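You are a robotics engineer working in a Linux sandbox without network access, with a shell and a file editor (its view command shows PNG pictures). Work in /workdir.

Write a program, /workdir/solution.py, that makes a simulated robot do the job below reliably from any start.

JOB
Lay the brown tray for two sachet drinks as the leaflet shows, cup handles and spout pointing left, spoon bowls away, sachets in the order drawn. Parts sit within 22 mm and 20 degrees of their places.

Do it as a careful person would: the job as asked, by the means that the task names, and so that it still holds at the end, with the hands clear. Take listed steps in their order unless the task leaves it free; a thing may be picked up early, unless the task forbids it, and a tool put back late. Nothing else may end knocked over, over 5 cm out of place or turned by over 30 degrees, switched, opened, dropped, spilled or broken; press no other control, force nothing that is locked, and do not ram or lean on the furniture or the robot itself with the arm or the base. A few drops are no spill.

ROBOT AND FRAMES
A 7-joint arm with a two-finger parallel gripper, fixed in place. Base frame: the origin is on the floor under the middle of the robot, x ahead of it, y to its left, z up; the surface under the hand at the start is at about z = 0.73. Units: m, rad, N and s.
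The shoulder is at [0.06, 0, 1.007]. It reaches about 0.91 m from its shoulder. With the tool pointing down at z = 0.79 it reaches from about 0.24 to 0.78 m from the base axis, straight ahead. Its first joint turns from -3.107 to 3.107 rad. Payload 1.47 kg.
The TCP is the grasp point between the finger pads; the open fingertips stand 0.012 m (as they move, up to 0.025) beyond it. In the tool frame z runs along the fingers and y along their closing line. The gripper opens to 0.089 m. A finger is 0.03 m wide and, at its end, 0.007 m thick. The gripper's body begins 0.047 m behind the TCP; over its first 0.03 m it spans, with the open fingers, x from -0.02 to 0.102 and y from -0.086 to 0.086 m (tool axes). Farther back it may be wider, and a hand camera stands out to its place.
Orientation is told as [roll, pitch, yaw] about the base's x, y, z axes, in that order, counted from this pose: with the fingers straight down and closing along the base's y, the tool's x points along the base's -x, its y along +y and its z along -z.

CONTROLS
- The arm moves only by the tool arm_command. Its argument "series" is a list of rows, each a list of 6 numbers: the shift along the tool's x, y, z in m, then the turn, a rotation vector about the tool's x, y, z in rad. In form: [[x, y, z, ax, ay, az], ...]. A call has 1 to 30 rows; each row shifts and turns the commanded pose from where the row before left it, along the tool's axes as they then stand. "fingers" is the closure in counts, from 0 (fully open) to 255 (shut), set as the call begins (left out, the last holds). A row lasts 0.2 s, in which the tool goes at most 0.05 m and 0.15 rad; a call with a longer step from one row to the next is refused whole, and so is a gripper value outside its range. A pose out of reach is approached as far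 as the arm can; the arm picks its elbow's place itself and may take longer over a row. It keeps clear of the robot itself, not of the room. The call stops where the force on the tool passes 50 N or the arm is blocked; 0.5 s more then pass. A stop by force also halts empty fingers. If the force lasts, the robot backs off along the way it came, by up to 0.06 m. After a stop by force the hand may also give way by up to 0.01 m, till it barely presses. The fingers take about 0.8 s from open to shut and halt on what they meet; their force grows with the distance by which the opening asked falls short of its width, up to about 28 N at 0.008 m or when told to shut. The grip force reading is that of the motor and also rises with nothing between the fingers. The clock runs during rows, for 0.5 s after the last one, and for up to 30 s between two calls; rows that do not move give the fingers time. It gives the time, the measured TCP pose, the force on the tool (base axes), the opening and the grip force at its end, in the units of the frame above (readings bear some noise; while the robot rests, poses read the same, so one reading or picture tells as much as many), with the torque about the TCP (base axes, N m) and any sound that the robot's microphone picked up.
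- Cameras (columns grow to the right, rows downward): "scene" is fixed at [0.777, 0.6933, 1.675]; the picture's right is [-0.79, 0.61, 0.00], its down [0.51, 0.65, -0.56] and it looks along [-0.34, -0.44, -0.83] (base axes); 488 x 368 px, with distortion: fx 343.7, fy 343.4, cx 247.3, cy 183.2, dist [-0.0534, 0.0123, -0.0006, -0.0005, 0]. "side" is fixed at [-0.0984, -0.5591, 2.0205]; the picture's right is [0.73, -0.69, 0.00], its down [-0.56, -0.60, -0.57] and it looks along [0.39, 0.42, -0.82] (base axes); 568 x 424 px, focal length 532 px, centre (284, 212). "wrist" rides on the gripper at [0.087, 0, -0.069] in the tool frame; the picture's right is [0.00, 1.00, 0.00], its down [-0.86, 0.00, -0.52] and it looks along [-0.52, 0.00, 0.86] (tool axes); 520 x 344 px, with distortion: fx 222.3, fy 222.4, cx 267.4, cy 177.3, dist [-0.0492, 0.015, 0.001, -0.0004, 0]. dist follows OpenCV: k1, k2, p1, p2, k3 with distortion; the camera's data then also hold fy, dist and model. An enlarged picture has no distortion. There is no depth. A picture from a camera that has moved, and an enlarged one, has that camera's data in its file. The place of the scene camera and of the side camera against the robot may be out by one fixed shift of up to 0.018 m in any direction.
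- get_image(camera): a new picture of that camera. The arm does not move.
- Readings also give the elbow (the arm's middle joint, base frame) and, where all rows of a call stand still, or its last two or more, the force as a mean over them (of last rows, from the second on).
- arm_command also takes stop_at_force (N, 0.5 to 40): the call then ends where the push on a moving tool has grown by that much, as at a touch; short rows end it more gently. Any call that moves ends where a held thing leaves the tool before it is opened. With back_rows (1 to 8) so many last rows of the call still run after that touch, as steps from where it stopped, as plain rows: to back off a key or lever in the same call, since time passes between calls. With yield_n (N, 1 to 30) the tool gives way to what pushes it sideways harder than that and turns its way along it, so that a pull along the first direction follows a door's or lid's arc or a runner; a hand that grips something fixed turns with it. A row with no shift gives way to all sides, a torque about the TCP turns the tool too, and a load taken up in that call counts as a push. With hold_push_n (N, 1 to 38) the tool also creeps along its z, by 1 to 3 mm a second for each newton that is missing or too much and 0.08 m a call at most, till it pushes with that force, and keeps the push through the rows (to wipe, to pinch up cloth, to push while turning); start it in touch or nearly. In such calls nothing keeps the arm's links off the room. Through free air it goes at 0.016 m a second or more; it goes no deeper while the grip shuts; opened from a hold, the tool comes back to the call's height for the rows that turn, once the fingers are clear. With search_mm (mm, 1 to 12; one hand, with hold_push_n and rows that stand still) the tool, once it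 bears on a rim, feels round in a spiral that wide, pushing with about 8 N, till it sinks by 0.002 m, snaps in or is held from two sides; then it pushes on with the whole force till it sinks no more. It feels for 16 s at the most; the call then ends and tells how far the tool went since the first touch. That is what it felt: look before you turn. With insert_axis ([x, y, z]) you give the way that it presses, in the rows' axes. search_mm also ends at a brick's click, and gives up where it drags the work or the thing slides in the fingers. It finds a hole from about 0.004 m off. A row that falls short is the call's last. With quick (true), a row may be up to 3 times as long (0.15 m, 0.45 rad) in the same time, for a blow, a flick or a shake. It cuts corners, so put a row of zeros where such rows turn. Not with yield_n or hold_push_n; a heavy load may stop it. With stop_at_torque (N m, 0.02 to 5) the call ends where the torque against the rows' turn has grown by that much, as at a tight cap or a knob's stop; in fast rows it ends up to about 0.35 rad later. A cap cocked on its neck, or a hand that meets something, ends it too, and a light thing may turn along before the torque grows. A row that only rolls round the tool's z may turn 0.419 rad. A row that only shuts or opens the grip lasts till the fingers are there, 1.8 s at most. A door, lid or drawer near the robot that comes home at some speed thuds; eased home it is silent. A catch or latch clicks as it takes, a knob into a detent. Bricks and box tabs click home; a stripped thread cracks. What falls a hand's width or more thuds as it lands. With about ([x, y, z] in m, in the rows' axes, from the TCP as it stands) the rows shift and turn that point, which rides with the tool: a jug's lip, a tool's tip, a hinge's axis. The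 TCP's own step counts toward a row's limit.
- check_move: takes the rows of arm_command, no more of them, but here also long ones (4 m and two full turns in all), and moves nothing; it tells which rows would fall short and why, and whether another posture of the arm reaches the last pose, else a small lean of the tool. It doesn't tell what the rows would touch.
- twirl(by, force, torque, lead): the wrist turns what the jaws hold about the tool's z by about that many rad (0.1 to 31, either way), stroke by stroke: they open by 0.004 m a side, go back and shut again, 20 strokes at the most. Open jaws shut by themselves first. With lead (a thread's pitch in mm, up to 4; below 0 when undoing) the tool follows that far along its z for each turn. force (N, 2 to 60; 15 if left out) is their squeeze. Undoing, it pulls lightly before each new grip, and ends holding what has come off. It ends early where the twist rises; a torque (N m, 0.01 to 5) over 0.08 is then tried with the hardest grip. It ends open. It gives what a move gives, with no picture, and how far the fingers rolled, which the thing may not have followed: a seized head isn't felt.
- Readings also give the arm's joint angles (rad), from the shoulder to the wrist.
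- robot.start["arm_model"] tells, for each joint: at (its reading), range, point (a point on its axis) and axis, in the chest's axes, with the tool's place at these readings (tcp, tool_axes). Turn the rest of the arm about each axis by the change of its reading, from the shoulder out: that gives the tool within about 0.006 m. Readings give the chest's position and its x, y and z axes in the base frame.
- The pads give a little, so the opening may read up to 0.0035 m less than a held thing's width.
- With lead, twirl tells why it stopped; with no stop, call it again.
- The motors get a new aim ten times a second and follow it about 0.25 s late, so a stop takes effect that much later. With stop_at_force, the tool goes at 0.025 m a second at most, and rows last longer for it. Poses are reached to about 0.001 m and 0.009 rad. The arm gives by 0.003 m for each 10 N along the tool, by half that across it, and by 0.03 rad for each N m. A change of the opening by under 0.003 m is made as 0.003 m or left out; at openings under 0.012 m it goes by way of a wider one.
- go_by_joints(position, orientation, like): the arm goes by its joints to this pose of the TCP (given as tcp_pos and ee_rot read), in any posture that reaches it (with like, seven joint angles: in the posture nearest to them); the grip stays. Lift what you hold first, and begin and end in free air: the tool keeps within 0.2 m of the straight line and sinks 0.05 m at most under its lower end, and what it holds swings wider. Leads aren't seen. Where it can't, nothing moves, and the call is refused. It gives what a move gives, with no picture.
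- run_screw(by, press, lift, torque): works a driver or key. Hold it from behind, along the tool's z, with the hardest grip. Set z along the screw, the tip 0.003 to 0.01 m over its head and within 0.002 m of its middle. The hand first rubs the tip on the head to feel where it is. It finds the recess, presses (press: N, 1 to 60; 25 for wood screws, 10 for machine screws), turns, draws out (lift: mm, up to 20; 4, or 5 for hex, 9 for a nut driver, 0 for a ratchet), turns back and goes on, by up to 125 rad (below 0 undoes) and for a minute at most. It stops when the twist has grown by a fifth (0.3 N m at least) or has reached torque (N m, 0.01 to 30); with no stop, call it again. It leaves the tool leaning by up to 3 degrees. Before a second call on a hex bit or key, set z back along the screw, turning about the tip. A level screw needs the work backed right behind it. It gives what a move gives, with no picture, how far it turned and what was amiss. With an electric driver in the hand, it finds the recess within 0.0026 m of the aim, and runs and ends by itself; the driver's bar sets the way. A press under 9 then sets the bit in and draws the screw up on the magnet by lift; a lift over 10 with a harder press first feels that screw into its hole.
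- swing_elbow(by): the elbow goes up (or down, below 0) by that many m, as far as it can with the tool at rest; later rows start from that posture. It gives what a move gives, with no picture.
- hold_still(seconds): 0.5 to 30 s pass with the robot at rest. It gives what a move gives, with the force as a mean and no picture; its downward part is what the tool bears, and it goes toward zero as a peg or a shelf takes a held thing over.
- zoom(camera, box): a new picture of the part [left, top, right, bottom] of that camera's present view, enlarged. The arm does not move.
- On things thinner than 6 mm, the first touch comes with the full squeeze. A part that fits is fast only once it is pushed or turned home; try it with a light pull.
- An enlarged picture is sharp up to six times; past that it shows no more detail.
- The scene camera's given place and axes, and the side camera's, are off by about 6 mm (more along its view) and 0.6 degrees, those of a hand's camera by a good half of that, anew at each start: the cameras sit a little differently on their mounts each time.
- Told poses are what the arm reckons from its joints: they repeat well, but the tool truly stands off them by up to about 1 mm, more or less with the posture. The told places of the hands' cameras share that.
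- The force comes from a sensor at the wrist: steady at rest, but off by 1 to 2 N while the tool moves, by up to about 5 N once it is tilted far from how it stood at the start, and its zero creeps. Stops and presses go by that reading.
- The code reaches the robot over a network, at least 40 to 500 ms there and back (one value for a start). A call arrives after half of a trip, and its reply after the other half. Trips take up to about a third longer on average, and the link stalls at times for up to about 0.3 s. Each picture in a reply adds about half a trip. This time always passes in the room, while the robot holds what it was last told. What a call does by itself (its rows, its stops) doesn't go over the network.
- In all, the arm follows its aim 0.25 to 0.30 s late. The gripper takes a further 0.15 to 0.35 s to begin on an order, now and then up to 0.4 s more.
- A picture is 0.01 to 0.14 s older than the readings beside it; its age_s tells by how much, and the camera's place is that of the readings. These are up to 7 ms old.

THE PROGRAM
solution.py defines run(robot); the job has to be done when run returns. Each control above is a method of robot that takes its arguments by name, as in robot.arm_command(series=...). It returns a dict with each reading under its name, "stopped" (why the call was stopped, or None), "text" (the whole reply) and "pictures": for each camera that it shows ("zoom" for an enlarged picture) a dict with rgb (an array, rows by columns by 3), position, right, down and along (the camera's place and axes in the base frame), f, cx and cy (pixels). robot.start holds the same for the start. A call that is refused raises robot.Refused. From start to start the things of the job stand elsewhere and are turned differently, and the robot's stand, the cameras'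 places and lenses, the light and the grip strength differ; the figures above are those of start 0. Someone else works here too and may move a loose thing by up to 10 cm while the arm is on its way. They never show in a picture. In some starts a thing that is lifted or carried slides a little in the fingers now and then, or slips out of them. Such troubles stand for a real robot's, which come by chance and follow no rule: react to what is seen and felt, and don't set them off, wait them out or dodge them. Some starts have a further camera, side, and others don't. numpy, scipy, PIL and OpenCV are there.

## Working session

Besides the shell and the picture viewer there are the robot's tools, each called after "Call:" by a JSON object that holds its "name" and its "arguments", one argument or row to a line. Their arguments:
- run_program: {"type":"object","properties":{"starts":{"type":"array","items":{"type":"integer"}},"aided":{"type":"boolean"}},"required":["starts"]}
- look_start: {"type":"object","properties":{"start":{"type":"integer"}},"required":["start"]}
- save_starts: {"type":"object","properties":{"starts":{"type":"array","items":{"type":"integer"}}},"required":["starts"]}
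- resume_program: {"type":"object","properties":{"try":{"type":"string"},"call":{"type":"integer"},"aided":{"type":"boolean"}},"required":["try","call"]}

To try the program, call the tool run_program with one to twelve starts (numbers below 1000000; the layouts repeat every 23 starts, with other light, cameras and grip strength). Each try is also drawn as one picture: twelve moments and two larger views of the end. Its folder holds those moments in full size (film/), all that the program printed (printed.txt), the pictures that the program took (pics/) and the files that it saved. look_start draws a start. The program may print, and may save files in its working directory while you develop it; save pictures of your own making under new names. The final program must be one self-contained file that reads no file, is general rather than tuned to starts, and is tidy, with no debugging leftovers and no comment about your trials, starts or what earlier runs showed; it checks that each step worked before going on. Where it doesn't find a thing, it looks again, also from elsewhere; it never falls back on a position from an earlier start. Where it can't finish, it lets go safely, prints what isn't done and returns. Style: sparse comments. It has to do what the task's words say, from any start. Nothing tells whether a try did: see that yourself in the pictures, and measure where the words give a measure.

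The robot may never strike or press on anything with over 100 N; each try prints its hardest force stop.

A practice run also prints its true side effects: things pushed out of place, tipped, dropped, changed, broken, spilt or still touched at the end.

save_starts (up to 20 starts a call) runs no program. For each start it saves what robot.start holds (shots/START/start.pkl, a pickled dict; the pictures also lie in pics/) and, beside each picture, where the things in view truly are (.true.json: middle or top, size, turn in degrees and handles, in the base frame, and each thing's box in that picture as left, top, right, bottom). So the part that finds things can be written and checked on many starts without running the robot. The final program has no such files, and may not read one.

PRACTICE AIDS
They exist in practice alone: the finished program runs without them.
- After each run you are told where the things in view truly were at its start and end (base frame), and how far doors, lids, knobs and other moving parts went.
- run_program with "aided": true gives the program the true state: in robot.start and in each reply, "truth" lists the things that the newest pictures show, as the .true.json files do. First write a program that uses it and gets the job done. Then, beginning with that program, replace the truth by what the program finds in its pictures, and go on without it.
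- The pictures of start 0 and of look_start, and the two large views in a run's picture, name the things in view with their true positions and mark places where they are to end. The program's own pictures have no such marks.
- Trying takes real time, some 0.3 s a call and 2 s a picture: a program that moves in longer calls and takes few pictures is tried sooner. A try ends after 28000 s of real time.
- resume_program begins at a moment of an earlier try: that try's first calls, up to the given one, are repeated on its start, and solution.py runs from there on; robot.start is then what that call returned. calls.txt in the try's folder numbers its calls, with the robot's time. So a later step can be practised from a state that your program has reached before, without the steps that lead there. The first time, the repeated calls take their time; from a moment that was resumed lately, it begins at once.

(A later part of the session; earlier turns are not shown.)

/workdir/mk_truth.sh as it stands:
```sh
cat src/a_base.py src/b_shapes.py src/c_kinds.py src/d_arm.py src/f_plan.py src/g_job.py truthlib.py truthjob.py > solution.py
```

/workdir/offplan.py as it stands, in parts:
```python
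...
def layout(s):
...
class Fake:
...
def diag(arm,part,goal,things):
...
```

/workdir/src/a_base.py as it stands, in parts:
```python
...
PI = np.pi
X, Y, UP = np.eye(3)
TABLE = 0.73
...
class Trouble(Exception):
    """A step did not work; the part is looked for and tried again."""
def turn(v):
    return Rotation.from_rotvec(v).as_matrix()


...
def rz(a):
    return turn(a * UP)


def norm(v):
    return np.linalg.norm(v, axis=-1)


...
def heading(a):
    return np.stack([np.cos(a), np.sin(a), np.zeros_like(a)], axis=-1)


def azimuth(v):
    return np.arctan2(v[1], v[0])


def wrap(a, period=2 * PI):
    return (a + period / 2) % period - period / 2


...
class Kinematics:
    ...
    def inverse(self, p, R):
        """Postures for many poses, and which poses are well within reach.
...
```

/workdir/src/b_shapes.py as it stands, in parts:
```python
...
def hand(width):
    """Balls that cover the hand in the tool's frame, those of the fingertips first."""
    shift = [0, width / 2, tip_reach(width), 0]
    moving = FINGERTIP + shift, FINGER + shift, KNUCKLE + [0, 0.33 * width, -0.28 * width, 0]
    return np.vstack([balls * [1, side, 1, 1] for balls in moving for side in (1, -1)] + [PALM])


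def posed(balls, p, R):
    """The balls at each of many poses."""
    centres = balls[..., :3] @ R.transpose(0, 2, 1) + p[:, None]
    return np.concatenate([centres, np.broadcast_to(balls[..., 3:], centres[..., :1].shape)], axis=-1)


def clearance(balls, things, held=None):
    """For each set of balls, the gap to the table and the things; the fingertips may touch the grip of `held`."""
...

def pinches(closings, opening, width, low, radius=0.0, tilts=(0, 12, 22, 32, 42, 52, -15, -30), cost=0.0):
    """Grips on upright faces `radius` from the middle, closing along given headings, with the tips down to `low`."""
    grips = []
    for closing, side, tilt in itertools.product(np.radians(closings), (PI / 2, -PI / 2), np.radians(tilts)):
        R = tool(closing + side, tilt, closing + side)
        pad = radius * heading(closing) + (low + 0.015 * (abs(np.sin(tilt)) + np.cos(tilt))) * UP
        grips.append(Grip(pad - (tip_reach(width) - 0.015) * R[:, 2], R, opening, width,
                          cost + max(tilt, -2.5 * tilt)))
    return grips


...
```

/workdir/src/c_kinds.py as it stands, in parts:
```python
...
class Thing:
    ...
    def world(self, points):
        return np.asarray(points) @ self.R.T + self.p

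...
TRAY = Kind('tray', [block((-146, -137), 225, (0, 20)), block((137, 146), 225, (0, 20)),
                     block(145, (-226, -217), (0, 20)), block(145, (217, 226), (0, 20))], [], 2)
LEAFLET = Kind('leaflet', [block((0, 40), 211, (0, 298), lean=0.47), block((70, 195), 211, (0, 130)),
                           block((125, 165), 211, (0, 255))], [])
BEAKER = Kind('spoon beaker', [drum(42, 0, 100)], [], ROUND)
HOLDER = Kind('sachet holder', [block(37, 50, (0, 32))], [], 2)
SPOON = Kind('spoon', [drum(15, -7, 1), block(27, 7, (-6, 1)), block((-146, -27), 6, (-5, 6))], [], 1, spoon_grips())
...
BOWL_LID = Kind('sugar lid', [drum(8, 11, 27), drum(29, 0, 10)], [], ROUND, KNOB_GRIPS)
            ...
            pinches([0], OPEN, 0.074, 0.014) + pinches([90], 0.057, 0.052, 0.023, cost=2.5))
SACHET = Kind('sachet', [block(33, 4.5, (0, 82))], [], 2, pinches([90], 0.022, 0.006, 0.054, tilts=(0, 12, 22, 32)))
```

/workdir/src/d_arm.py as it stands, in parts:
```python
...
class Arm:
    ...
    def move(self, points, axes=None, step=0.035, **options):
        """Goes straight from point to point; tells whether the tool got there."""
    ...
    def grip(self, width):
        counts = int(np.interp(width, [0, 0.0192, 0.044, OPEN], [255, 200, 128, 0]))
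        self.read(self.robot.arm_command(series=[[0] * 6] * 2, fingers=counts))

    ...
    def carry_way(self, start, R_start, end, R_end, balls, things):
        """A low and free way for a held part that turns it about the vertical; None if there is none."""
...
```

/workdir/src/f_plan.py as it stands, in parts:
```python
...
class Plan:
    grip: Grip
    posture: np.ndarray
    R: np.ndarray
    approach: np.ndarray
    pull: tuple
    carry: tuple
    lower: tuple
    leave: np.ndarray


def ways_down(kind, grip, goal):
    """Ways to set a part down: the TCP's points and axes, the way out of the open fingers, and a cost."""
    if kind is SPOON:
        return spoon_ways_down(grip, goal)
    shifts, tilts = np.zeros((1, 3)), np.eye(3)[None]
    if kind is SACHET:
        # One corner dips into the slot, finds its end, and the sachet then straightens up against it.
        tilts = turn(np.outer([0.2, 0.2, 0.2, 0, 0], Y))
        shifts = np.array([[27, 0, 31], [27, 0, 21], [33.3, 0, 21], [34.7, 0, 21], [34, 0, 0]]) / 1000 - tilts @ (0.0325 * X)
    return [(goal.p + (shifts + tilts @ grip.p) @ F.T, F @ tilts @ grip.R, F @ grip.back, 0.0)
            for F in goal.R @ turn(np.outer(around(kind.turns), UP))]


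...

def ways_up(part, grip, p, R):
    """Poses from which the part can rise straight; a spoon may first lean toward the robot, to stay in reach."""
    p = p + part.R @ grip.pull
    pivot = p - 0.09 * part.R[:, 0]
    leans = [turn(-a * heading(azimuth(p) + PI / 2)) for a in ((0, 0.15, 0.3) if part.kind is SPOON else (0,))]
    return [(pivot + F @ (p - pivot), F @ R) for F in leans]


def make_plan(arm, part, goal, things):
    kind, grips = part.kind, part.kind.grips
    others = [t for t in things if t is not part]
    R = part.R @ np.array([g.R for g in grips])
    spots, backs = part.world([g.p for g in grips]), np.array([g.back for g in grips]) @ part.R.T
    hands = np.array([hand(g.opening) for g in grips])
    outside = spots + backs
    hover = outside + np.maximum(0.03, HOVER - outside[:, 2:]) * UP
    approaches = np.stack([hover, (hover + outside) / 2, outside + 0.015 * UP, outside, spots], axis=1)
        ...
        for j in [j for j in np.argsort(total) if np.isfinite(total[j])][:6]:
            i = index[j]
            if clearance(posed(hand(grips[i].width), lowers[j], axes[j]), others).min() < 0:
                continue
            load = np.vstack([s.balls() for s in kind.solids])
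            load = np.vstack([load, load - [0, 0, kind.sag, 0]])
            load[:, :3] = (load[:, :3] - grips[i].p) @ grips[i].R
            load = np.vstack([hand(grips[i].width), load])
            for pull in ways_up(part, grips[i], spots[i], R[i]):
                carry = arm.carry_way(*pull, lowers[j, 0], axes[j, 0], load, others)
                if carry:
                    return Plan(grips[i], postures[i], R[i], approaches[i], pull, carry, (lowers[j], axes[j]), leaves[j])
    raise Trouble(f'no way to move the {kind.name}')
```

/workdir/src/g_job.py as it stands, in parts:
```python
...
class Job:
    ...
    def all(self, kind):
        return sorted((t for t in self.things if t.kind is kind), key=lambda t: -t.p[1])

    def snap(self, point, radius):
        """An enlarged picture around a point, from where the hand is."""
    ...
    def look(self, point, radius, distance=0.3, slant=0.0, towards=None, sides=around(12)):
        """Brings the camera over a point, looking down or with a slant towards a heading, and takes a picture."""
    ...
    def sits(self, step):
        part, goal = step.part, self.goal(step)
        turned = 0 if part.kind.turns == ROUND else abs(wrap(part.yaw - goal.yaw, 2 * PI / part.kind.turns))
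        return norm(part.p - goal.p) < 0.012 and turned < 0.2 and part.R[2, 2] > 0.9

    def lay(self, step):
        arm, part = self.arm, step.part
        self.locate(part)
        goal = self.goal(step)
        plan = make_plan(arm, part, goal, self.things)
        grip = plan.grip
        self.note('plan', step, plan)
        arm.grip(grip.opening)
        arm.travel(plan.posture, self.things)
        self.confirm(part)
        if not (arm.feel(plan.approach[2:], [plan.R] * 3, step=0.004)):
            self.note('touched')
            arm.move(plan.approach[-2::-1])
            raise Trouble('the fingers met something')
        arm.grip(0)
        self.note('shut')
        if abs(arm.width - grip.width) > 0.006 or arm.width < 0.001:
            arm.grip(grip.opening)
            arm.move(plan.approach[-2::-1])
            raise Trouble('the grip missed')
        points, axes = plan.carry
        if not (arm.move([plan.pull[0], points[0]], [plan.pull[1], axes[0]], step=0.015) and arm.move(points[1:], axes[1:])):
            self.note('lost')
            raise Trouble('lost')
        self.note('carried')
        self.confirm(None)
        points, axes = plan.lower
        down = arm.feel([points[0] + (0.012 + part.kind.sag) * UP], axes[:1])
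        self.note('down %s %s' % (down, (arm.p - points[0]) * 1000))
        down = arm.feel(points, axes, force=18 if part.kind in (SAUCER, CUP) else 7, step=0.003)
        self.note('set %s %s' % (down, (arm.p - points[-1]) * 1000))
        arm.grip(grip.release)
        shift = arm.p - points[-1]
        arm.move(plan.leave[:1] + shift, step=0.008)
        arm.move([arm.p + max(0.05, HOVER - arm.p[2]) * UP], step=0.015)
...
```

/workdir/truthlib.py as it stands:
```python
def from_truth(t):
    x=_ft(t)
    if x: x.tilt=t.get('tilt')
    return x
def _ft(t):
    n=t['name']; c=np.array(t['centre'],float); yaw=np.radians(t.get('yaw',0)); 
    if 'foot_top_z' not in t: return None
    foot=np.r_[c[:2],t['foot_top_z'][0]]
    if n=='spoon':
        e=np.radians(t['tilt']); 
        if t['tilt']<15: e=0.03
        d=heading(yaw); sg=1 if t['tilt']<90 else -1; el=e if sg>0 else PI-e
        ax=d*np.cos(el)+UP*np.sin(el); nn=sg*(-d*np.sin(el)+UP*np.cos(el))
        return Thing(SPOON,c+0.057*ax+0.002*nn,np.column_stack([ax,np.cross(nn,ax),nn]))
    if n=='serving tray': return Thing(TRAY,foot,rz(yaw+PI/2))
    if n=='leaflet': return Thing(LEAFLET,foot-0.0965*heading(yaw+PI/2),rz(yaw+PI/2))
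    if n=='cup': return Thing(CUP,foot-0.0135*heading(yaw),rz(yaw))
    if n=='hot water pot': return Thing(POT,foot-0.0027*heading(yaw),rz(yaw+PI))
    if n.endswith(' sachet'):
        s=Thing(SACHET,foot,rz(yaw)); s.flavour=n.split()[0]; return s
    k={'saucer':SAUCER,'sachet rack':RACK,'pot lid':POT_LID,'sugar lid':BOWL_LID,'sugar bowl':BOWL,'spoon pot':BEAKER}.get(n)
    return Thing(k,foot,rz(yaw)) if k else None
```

```bash
cd /workdir; for s in 15 13 5; do echo == $s; head -42 runs/016_start$s/printed.txt | cut -c1-130; done
```

```text
== 15
left saucer tilt 50 open 16 cost 0.0 skew 0.0 h 0.84
    shut w 6.7 F [0.5 1.6 1.8] q7 1.02 q3 0.01  
    set True [ 0.4 -0.3 -0.5] w 6.4 F [ 2.2 -0.7  3.1] q7 1.49 q3 -0.25  
   MOVED saucer [-4. -3.  0.] yaw -179 t 
   end [-4. -3.  0.] yaw -179 tilt [0] True
right saucer tilt 50 open 16 cost 0.0 skew 0.0 h 0.88
    shut w 8.3 F [-0.3 -0.6  2.3] q7 -1.00 q3 0.01  
    set True [-0.8  0.6  2.2] w 7.2 F [ 2.2 -1.3  3.6] q7 -1.28 q3 0.34  
   MOVED saucer [-4.  2.  0.] yaw 0 t 
   end [-4.  2.  0.] yaw 0 tilt [0] True
right spoon tilt 1 open 50 cost 0.0 skew 0 h 0.97
    shut w 38.1 F [0.  0.2 0.4] q7 0.28 q3 0.00  
    in hand [-1.1 -0.4 -0.4] yaw -1 tilt 2
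    set True [-0.2  0.3 -0.3] w 38.1 F [ 0.8 -0.8  0. ] q7 2.67 q3 -0.53  
   end [-1.1  1.   0.7] yaw -1 tilt [7] True
left spoon tilt 72 open 50 cost 0.0 skew 0 h 0.98
    shut w 38.1 F [ 0.1  1.4 -0.2] q7 -0.98 q3 -0.05  
    in hand [ 1.6  0.1 -1. ] yaw 0 tilt 5
    set True [ 0.1  0.  -0.1] w 38.1 F [ 1.2 -1.3  0.2] q7 -3.04 q3 0.18  
   end [0.9 1.  0.7] yaw 1 tilt [6] True
rack tilt 42 open 57 cost 3.2 skew 0.0 h 0.88
    shut w 52.8 F [0.4 1.1 0.1] q7 0.03 q3 -0.02  
    in hand [ 1.  -0.4 -0.2] yaw -0 tilt 0
    set True [ 0.1 -0.2 -0. ] w 52.8 F [ 0.5 -0.6  0.1] q7 -2.55 q3 1.08  
   end [1. 0. 0.] yaw 179 tilt [0] True
   MOVED spoon beaker [-1.  5.  0.] yaw 7 t 
pot tilt 12 open 89 cost 0.2 skew 0.0 h 0.88
    shut w 69.6 F [0.4 0.2 2.2] q7 -0.11 q3 -0.01  
    in hand [ 0.3 -1.5 -1. ] yaw -0 tilt 0
    set True [ 0.6 -0.3  0.7] w 69.6 F [ 0.2  0.4 -0.4] q7 2.02 q3 -0.54  
   end [ 1.  -0.3  0. ] yaw 0 tilt [0] True
sugar bowl tilt 0 open 76 cost 0.0 skew 0.0 h 0.86
    shut w 57.6 F [0.1 0.3 0.1] q7 -0.01 q3 0.01  
    in hand [-0.2 -0.5  0.3] yaw -0 tilt 0
    set True [-0.8  0.1  0.5] w 57.6 F [ 0.2  0.4 -0.5] q7 0.47 q3 0.06  
   end [-1.  0.  0.] yaw 0 tilt [0] True
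left cup tilt 0 open 32 cost 0.0 skew 0.0 h 0.84
    shut w 8.3 F [-1.3  1.4  4.2] q7 0.30 q3 0.02  
    in hand [ 2.7  0.5 -8.8] yaw 0 tilt 5
    set True [ 1.5 -0.3  3.9] w 8.3 F [0.3 0.5 5.5] q7 -1.71 q3 0.17  
   end [3.5 0.5 0. ] yaw -2 tilt [0] True
right cup tilt 0 open 32 cost 0.0 skew 0.0 h 0.84
== 13
left saucer tilt 50 open 16 cost 0.0 skew 0.0 h 0.84
    shut w 7.2 F [-1.2  1.   3.1] q7 0.99 q3 -0.01  
    set True [-0.7 -0.2  1.7] w 6.8 F [ 3.7 -0.4  0.8] q7 1.55 q3 -0.29  
   MOVED saucer [-6. -1.  0.] yaw 164 t 
   end [-6. -1.  0.] yaw 164 tilt [0] True
right saucer tilt 50 open 16 cost 0.0 skew 0.0 h 0.84
    shut w 7.6 F [ 1.6 -2.3  2.3] q7 1.87 q3 -0.05  
    set True [0.9 0.1 1.4] w 6.8 F [ 3.5 -1.5  1.6] q7 1.76 q3 0.26  
   end [-2. -1.  0.] yaw -29 tilt [0] True
right spoon tilt 1 open 50 cost 0.0 skew 0 h 0.97
    shut w 38.0 F [-0.2 -0.1  0.6] q7 0.70 q3 -0.01  
    in hand [-0.9 -0.5  0.9] yaw -0 tilt 2
    set True [-0.6 -0.  -0. ] w 38.0 F [ 2.  -0.7 -2.2] q7 2.70 q3 -0.60  
   end [-1.1  0.   0.7] yaw -1 tilt [7] True
left spoon tilt 15 open 50 cost 4.0 skew -0.15 h 1.00
    shut w 38.0 F [-0.7  0.5  1. ] q7 -1.17 q3 0.06  
    in hand [ 0.6 -1.1  0.7] yaw 1 tilt 62
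    set True [-0.8 -0.2  0.3] w 36.4 F [ 1.8 -0.7 -1.9] q7 -3.00 q3 0.10  
   MOVED spoon [0.2 5.8 0.7] yaw 14 t 
   end [0.2 5.8 0.7] yaw 14 tilt [7] False
left spoon tilt 33 open 50 cost 0.3 skew 0 h 0.98
    shut w 38.0 F [2.6 0.7 5. ] q7 2.92 q3 -0.44  
    in hand [ -0.8  -0.6 -12.1] yaw -1 tilt 11
    set True [-0.5  0.2  0.5] w 38.0 F [ 0.9 -0.3 -0.9] q7 -2.28 q3 -1.74  
   end [-2.1  0.   0.7] yaw -1 tilt [7] True
rack tilt 0 open 89 cost 0.0 skew 0.0 h 0.85
    shut w 74.0 F [-0.2  0.1  0.7] q7 -1.67 q3 0.03  
    in hand [0.1 0.6 0. ] yaw 0 tilt 0
    set True [ 0.5 -0.2  0.5] w 74.0 F [-0.1  0.  -0.4] q7 -1.03 q3 0.37  
   end [1. 0. 0.] yaw 1 tilt [0] True
pot tilt 12 open 89 cost 0.2 skew 0.0 h 0.86
    shut w 70.0 F [-0.4 -0.1  0.7] q7 -0.01 q3 0.03  
    in hand [ 0.4 -0.6 -1.2] yaw 0 tilt 0
    set True [ 0.6 -0.2  1. ] w 70.0 F [-0.5 -0.6  0.5] q7 -1.16 q3 -0.21  
   end [ 1.  -1.3  0. ] yaw 0 tilt [0] True
sugar bowl tilt 12 open 76 cost 0.2 skew 0.0 h 0.86
    shut w 56.9 F [-0.8  0.5  2.7] q7 0.14 q3 -0.01  
    in hand [ 1.4 -1.9  0.4] yaw -1 tilt 0
    set True [ 0.1  0.4 -0.2] w 56.9 F [-0.4  0.4 -0.6] q7 1.13 q3 0.01  
   end [ 1. -1.  0.] yaw 44 tilt [0] True
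left cup tilt 0 open 32 cost 0.0 skew 0.0 h 0.84
    shut w 8.5 F [-2.2  1.   4.6] q7 -0.02 q3 0.03  
== 5
left saucer tilt 50 open 16 cost 0.0 skew 0.0 h 0.86
    shut w 7.6 F [-0.4  0.5  1.8] q7 1.16 q3 -0.03  
    set True [1.  0.9 1.1] w 6.8 F [1.5 0.4 2.8] q7 1.40 q3 -0.34  
   end [-1. -0.  0.] yaw -179 tilt [0] True
right saucer tilt 50 open 16 cost 0.0 skew 0.0 h 0.84
    shut w 7.2 F [ 0.1 -0.5  1.3] q7 -0.97 q3 0.00  
    set True [-0.9  0.7  0.7] w 6.5 F [ 1.  -0.3  1.3] q7 -1.36 q3 0.29  
   MOVED saucer [-6.  2.  0.] yaw 1 t 
   end [-6.  2.  0.] yaw 1 tilt [0] True
right spoon tilt 1 open 50 cost 0.0 skew 0 h 0.97
    shut w 38.0 F [ 0.  -0.1  0.3] q7 0.41 q3 -0.01  
    in hand [-0.8 -1.5 -0.7] yaw -0 tilt 2
    set True [-0.  -0.1  0.6] w 38.0 F [ 0.1 -0.3 -0.7] q7 2.64 q3 -0.48  
   end [-0.1 -1.   0.7] yaw 0 tilt [6] True
left spoon tilt 72 open 50 cost 0.0 skew 0 h 0.98
    shut w 38.0 F [-0.4  0.3 -0.2] q7 -0.84 q3 -0.01  
    in hand [0.2 0.2 0.6] yaw -0 tilt 4
    set True [0.6 0.3 0.3] w 38.0 F [-0.2  0.   0.1] q7 2.92 q3 -0.42  
   end [1.9 1.  0.7] yaw -1 tilt [7] True
rack tilt 0 open 89 cost 0.0 skew 0.0 h 0.85
    shut w 74.1 F [0.  0.5 2.9] q7 -0.69 q3 -0.01  
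    in hand [ 0.6 -1.4 -1. ] yaw 0 tilt 0
    set True [0.  0.  1.1] w 74.1 F [ 0.2  0.2 -1. ] q7 -1.14 q3 0.48  
   end [ 1. -1.  0.] yaw 0 tilt [0] True
pot tilt 0 open 89 cost 0.0 skew 0.0 h 0.88
    shut w 69.9 F [0.1 0.  0.1] q7 -0.03 q3 0.01  
    in hand [ 0.2 -1.3 -1.5] yaw 1 tilt 1
    set True [ 1.  -0.1  1. ] w 69.5 F [ 0.5 -0.3 -0.2] q7 0.73 q3 -0.30  
   end [ 1.  -1.3  0. ] yaw 1 tilt [0] True
sugar bowl tilt 32 open 76 cost 0.6 skew 0.0 h 0.87
    shut w 57.4 F [-0.3 -0.1 -0.1] q7 -0.32 q3 0.07  
    in hand [ 0.7 -0.8  1.2] yaw -1 tilt 0
    set True [ 0.1 -0.5 -0.2] w 57.4 F [ 0.1  0.2 -1.2] q7 -1.86 q3 0.64  
   end [ 1. -1.  0.] yaw 30 tilt [0] True
left cup tilt 0 open 32 cost 0.0 skew 0.0 h 0.84
    shut w 8.4 F [-0.7  1.6  4. ] q7 0.22 q3 0.00  
    in hand [ 2.8  1.2 -8.9] yaw -3 tilt 5
    set True [1.2 0.5 4. ] w 8.0 F [-0.3  0.2  5.4] q7 -1.83 q3 0.09  
   MOVED cup [4.1 0.5 0. ] yaw -4 t 
   end [4.1 0.5 0. ] yaw -4 tilt [0] True
right cup tilt 0 open 32 cost 0.0 skew 0.0 h 0.84
    shut w 8.4 F [-0.6  1.8  3.9] q7 -0.07 q3 -0.02  
```

View /workdir/runs/016_start15/film.png

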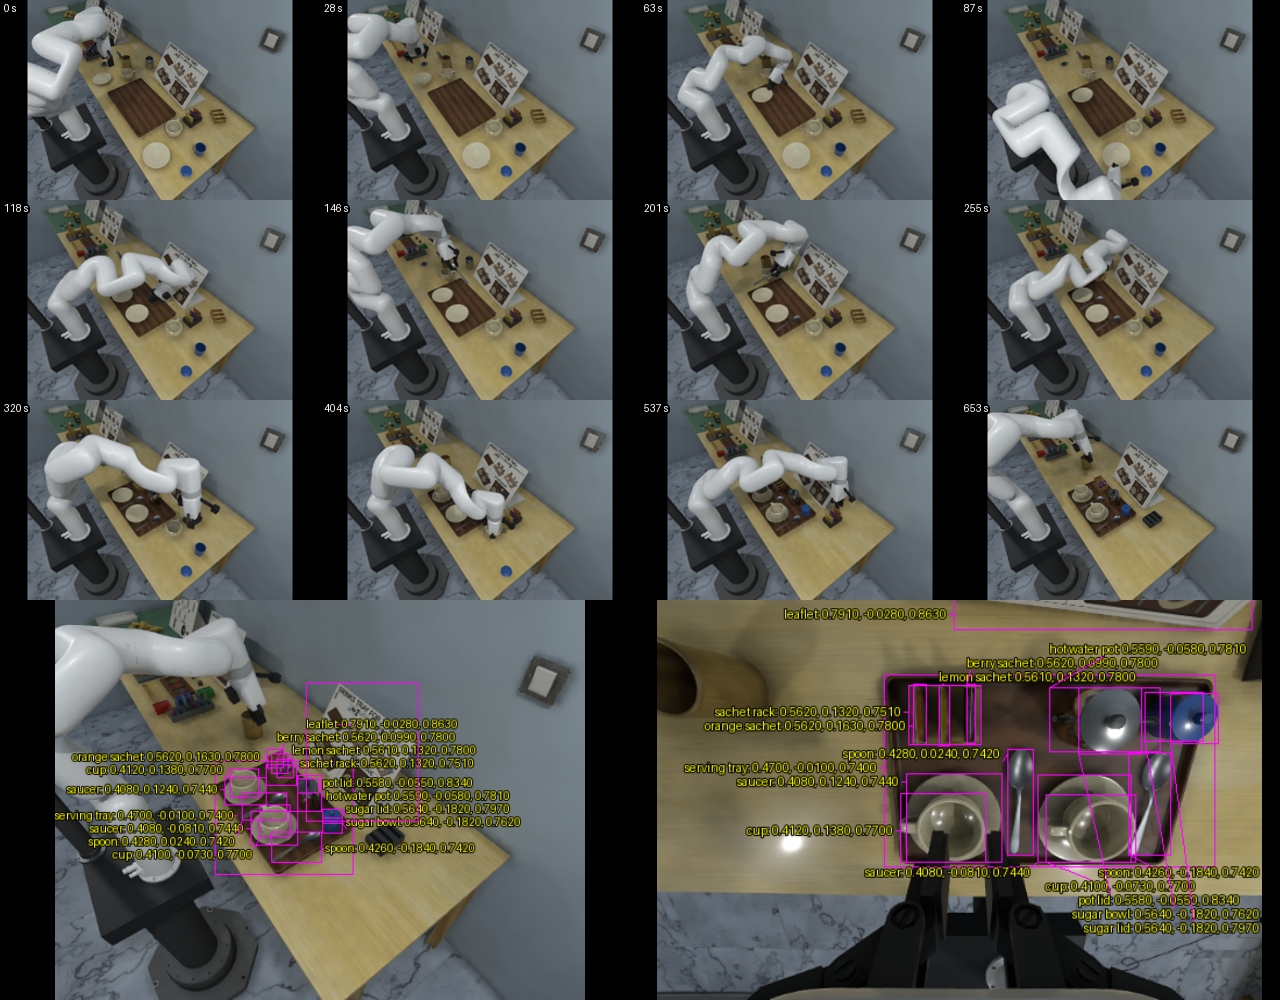

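```bash
cd /workdir && df -h . | tail -1 && python - <<'E'
s=open('src/c_kinds.py').read()
s=s.replace("0.022, 0.006, 0.054, tilts=(0, 12, 22, 32)))","0.022, 0.006, 0.054, tilts=(0, 12, 22, 32, -12, -24)))")
open('src/c_kinds.py','w').write(s)
s=open('src/f_plan.py').read()
s=s.replace("[0.2, 0.2, 0.2, 0, 0]","[0.28, 0.28, 0.28, 0, 0]").replace("[[27, 0, 31], [27, 0, 21], [33.3, 0, 21], [34.7, 0, 21], [34, 0, 0]]","[[26, 0, 34], [26, 0, 22], [32.5, 0, 22], [34.5, 0, 21], [34, 0, 0]]")
open('src/f_plan.py','w').write(s)
s=open('src/g_job.py').read()
s=s.replace("norm(part.p - goal.p) < 0.012 and turned < 0.2","norm(part.p - goal.p) < 0.014 and turned < 0.25")
s=s.replace("""        self.confirm(part)
        if not""","""        if not""").replace("""        arm.grip(0)
        self.note('shut')""","""        try:
            self.confirm(part)
        except Trouble:
            arm.move(plan.approach[-2::-1])
            raise
        arm.grip(0)
        self.note('shut')""")
s=s.replace("        self.confirm(None)\n","        self.inhand()\n")
open('src/g_job.py','w').write(s)
E
cat > truthjob.py <<'E'
import pickle
np.set_printoptions(precision=1, suppress=True, linewidth=170)
LOG = []
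def log(*a): LOG.append(' '.join(map(str, a)))
def say(*a): log(*a); print(*a)
class TruthJob(Job):
    tag = ''; shots = []; held = None; cur = ''
    def view(self, reply):
        pic = dict(reply['pictures']['zoom']); pic['png'] = cv2.imencode('.png', pic.pop('rgb'))[1]
        self.shots.append(dict(tag=self.tag, step=self.cur, pic=pic, truth=reply['truth'], p=self.arm.p, R=self.arm.R, width=self.arm.width))
        return reply
    def parse(self, o): return [x for x in (from_truth(t) for t in o['truth'] if 'centre' in t) if x and abs(x.p[1]) < 0.75]
    def survey(self):
        self.tag = 'survey'
        for y in (0.0, 0.28, 0.56, -0.28, -0.56):
            for x in self.parse(self.look(np.array([0.54, y, TABLE]), 0.3, 0.58, sides=[PI / 2, -PI / 2])):
                if not any(t.kind is x.kind and norm(t.p - x.p) < 0.01 for t in self.things): self.things.append(x)
        self.tray = self.all(TRAY)[0]; self.sachets = {s.flavour: s for s in self.all(SACHET)}; self.order = ['orange', 'lemon', 'berry']
        m = np.mean([t.p for t in self.all(SACHET)], 0); self.things.append(Thing(HOLDER, np.r_[m[:2], TABLE], rz(PI / 2)))
        guess = Thing(LEAFLET, self.tray.world([0.18, 0, 0]), np.eye(3)); self.things.append(guess)
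        self.tag = 'calib'; lid = self.all(BOWL_LID)[0].p + 0.0073 * UP; out = azimuth(lid)
        for side, d, slant, to in ((0, .25, 0, 0), (2.1, .25, 0, 0), (-2.1, .25, 0, 0), (0, .45, 0, 0), (0, .28, .6, PI / 2), (0, .28, .6, -PI / 2)):
            try: self.look(lid, 0.05, d, slant, out + to, [out + side])
            except Trouble as e: say('calib', side, d, slant, to, e)
        self.tag = 'flavour'; self.update(self.look(m + 0.06 * UP, 0.07, 0.25, 0.5, 0.0))
        self.tag = 'leaflet'; self.update(self.look(guess.world([0.06, 0, 0.12]), 0.17, 0.42, slant=0.75, towards=0.0))
        self.tag = 'spoon'; self.update(self.look(self.all(SPOON)[0].p, 0.1))
        if not self.all(BEAKER): say('no beaker'); sp = max(self.all(SPOON), key=lambda t: t.R[2, 2]); self.things.append(Thing(BEAKER, np.r_[(sp.p - 0.057 * sp.R[:, 0] - 0.017 * heading(sp.yaw))[:2], TABLE], np.eye(3)))
    def update(self, o):
        seen = self.parse(o); moved = []
        for x in seen:
            same = [t for t in self.things if t.kind is x.kind and getattr(t, 'flavour', 0) == getattr(x, 'flavour', 0)]
            if not same:
                if x.kind in (LEAFLET, BEAKER): self.things.append(x)
                continue
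            t = min(same, key=lambda t: norm(t.p - x.p))
            if any(y is not x and y.kind is x.kind and getattr(y, 'flavour', 0) == getattr(x, 'flavour', 0) and norm(t.p - y.p) < norm(t.p - x.p) for y in seen): continue
            d = norm(t.p - x.p)
            if d > 0.004: (say if d > 0.012 and x.kind is not LEAFLET else log)('   MOVED', self.tag, x.kind.name, (x.p - t.p) * 1000, 'yaw %.0f' % np.degrees(wrap(x.yaw - t.yaw)), 'tilt', x.tilt); moved.append(t)
            t.p, t.R, t.tilt = x.p, x.R, x.tilt
        self.last = o
        return moved
    def locate(self, part):
        self.tag = 'locate'; P = part.p + part.kind.top * UP - (0.04 * part.R[:, 0] if part.kind is SPOON else 0)
        self.update(self.look(P, 0.11))
        if part.kind is SPOON:
            self.tag = 'second'
            try: self.update(self.look(P, 0.11, slant=0.6, towards=azimuth(P) + 0.5))
            except Trouble as e: say('second', e)
    def confirm(self, part):
        self.tag = 'confirm'
        if part in self.update(self.snap(part.p + part.kind.top * UP * 0.7, 0.08)): raise Trouble('moved')
    def inhand(self):
        self.tag = 'inhand'; o = self.snap(self.arm.p, 0.15); part = self.part
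        for x in self.parse(o):
            if x.kind is part.kind and getattr(x, 'flavour', 0) == getattr(part, 'flavour', 0) and norm(x.p - self.arm.p) < 0.1 and x.p[2] > 0.742:
                g = self.plan.grip; R = self.arm.R @ g.R.T
                log('    in hand', (x.p - (self.arm.p - R @ g.p)) * 1e3, 'yaw %.0f' % np.degrees(wrap(x.yaw - azimuth(R[:, 0]))), 'tilt', x.tilt)
    def note(self, what, step=None, plan=None):
        a = self.arm; o = a.reply
        if what == 'plan': self.part, self.plan, self.cur = step.part, plan, step.name; log(step.name, 'tilt %.0f open %.0f cost %.1f skew %s h %.2f' % (np.degrees(np.arccos(min(1, -plan.R[2, 2]))), plan.grip.opening * 1e3, plan.grip.cost, plan.grip.skew, plan.carry[0][0, 2]))
        elif what == 'end':
            g = self.goal(step); ok = self.sits(step)
            (log if ok else say)('   end', step.name, (step.part.p - g.p) * 1e3, 'yaw %.0f' % np.degrees(wrap(step.part.yaw - g.yaw)), 'tilt', step.part.tilt, ok)
        else: (say if what in ('lost', 'touched') or what.startswith('down F') else log)('   ', what, self.cur, 'w %.1f' % (a.width * 1e3), 'from grip', (a.p - self.plan.approach[-1]) * 1e3 if what in ('lost', 'touched') else '', (o['stopped'] or '')[:50])
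_read = Arm.read
def read(self, reply):
    self.reply = reply
    if reply.get('sound'): say('   sound', reply['sound'])
    return _read(self, reply)
Arm.read = read
def run(robot):
    j = TruthJob(robot)
    try: j.run()
    finally:
        open('log.txt', 'w').write('\n'.join(LOG)); pickle.dump(j.shots, open('shots.pkl', 'wb'))
E
sh mk_truth.sh; python -c "import solution"; python - <<'E'
import sys; sys.argv=['x']
exec(open('offplan.py').read().split("import os")[0])
th=layout(5); th=[t for t in th if t.kind is not LEAFLET]+[from_truth(dict(name='leaflet',centre=[0.763,-0.11,0.863],yaw=-93,foot_top_z=[.73,.995]))]
arm=Arm(Fake(pickle.load(open('shots/5/start.pkl','rb'))))
part=[t for t in th if getattr(t,'flavour',0)=='orange'][0]
goal=Thing(SACHET,np.array([0.559,0.114,0.739]),np.eye(3))
diag(arm,part,goal,th)
E
```

```text
/dev/vda        252G  2.0G   80G   3% /
  rate n 12 reach 5 5 finite 2
      7 z [ 0.   -0.21 -0.98] q [-0.48  1.13 -0.    0.76 -0.2   1.16  1.17] True floor 40 {'sachet10': 4}
      4 z [ 0.   -0.21 -0.98] q [-0.48  1.13 -0.    0.76 -0.2   1.16 -1.98] True floor 40 {'sachet10': 4}
      8 z [ 0.   -0.37 -0.93] q [-0.44  1.02 -0.    0.99 -0.41  1.    1.34] True floor 40 {'sachet10': 4, 'leaflet17': -2}
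      5 z [ 0.   -0.41 -0.91] q [-0.43  1.01  0.    1.02 -0.46  0.98 -1.77] True floor 40 {'sachet10': 4, 'leaflet17': -5}
  rate n 4 reach 4 4 finite 4
      0 z [ 0.21 -0.   -0.98] q [ 0.23  0.25 -0.    2.26 -0.12  0.43  0.33] True floor 40 {}
      1 z [-0.21  0.   -0.98] q [ 0.17  0.47  0.04  1.82  0.03  1.06 -2.95] True floor 40 {}
      2 z [ 0.21 -0.   -0.98] q [ 0.23  0.25 -0.    2.26 -0.12  0.43 -2.81] True floor 40 {}
      3 z [-0.21  0.   -0.98] q [0.21 0.47 0.   1.82 0.05 1.06 0.18] True floor 40 {}
no way to move the sachet
```

```bash
cd /workdir && cat > t1.py <<'E'
import sys; sys.argv=['x']
exec(open('offplan.py').read().split("import os")[0])
th=layout(5); th=[t for t in th if t.kind is not LEAFLET]+[from_truth(dict(name='leaflet',centre=[0.763,-0.11,0.863],yaw=-93,foot_top_z=[.73,.995]))]
arm=Arm(Fake(pickle.load(open('shots/5/start.pkl','rb'))))
part=[t for t in th if getattr(t,'flavour',0)=='orange'][0]
oth=[t for t in th if t is not part]
for g in SACHET.grips:
    R=part.R@g.R; p=part.world(g.p)
    P=p+np.outer([0,0.04,0.08,0.1,0.12],UP); Rs=np.array([R]*5)
    q,ok=arm.model.inverse(P,Rs)
    print(R[:,2],R[:,0],ok*1,clearance(posed(hand(0.006),P,Rs),[t for t in oth if t.kind is LEAFLET])*1e3)
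E
python t1.py
```

```text
[ 0.  0. -1.] [0. 1. 0.] [0 0 0 0 0] [16.72 32.82 40.   40.   40.  ]
[-0.    0.21 -0.98] [0.   0.98 0.21] [0 0 0 0 0] [24.57 39.92 40.   40.   40.  ]
[-0.    0.37 -0.93] [0.   0.93 0.37] [0 0 0 0 0] [29.7  38.86 40.   40.   40.  ]
[-0.    0.53 -0.85] [0.   0.85 0.53] [0 0 0 0 0] [37.48 38.31 40.   40.   40.  ]
[ 0.   -0.21 -0.98] [ 0.    0.98 -0.21] [1 1 0 0 0] [ 9.15 18.33 29.14 33.73 38.98]
[ 0.   -0.41 -0.91] [ 0.    0.91 -0.41] [1 1 1 1 1] [-5.27  4.97 18.2  23.98 30.83]
[ 0.  0. -1.] [ 0. -1.  0.] [0 0 0 0 0] [27.19 32.82 40.   40.   40.  ]
[ 0.   -0.21 -0.98] [ 0.   -0.98  0.21] [1 1 0 0 0] [11.31 18.33 29.14 33.73 38.98]
[ 0.   -0.37 -0.93] [ 0.   -0.93  0.37] [1 1 1 1 1] [-2.49  7.08 19.96 25.53 32.19]
[ 0.   -0.53 -0.85] [ 0.   -0.85  0.53] [1 1 1 1 1] [-15.99  -2.77  11.45  18.08  25.66]
[-0.    0.21 -0.98] [ 0.   -0.98 -0.21] [0 0 0 0 0] [39.68 39.92 40.   40.   40.  ]
[-0.    0.41 -0.91] [ 0.   -0.91 -0.41] [0 0 0 0 0] [38.14 38.71 40.   40.   40.  ]
```

```bash
cd /workdir && python - <<'E'
s=open('src/f_plan.py').read()
a=s.index('def ways_up'); b=s.index('def make_plan')
s=s[:a]+'''def ways_up(part, p, R):
    """Poses over which the carrying can begin; the part may lean toward the robot as it rises, to stay in reach."""
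    pivot = p - 0.09 * part.R[:, 0] if part.kind is SPOON else part.p
    return [(pivot + F @ (p - pivot), F @ R) for F in turn(np.outer([0, -0.15, -0.3], heading(azimuth(p) + PI / 2)))]


'''+s[b:]
s=s.replace("""            for pull in ways_up(part, grips[i], spots[i], R[i]):
                carry = arm.carry_way(*pull,""","""            pull = spots[i] + part.R @ grips[i].pull
            for start in ways_up(part, pull, R[i]):
                carry = arm.carry_way(*start,""").replace("    pull: tuple","    pull: np.ndarray")
open('src/f_plan.py','w').write(s)
s=open('src/g_job.py').read()
s=s.replace("[plan.pull[0], points[0]], [plan.pull[1], axes[0]]","[plan.pull, points[0]], [plan.R, axes[0]]")
open('src/g_job.py','w').write(s)
s=open('src/b_shapes.py').read()
s=s.replace("-15, -30), cost=0.0):","-15, -30), cost=0.0, pull=0.01):").replace("cost + max(tilt, -2.5 * tilt)))","cost + max(tilt, -2.5 * tilt), pull=pull * UP))")
open('src/b_shapes.py','w').write(s)
s=open('src/c_kinds.py').read()
s=s.replace("22, 32, -12, -24)))","22, 32, -12, -24), pull=0.032))")
open('src/c_kinds.py','w').write(s)
E
cat >> t1.py <<'E'
p=make_plan(arm,part,Thing(SACHET,np.array([0.559,0.114,0.739]),np.eye(3)),th); print(p.R[:,2],p.carry[0][0])
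E
python t1.py | tail -1; sh mk_truth.sh
```

```text
[ 0.   -0.21 -0.98] [ 0.68 -0.37  0.92]
```

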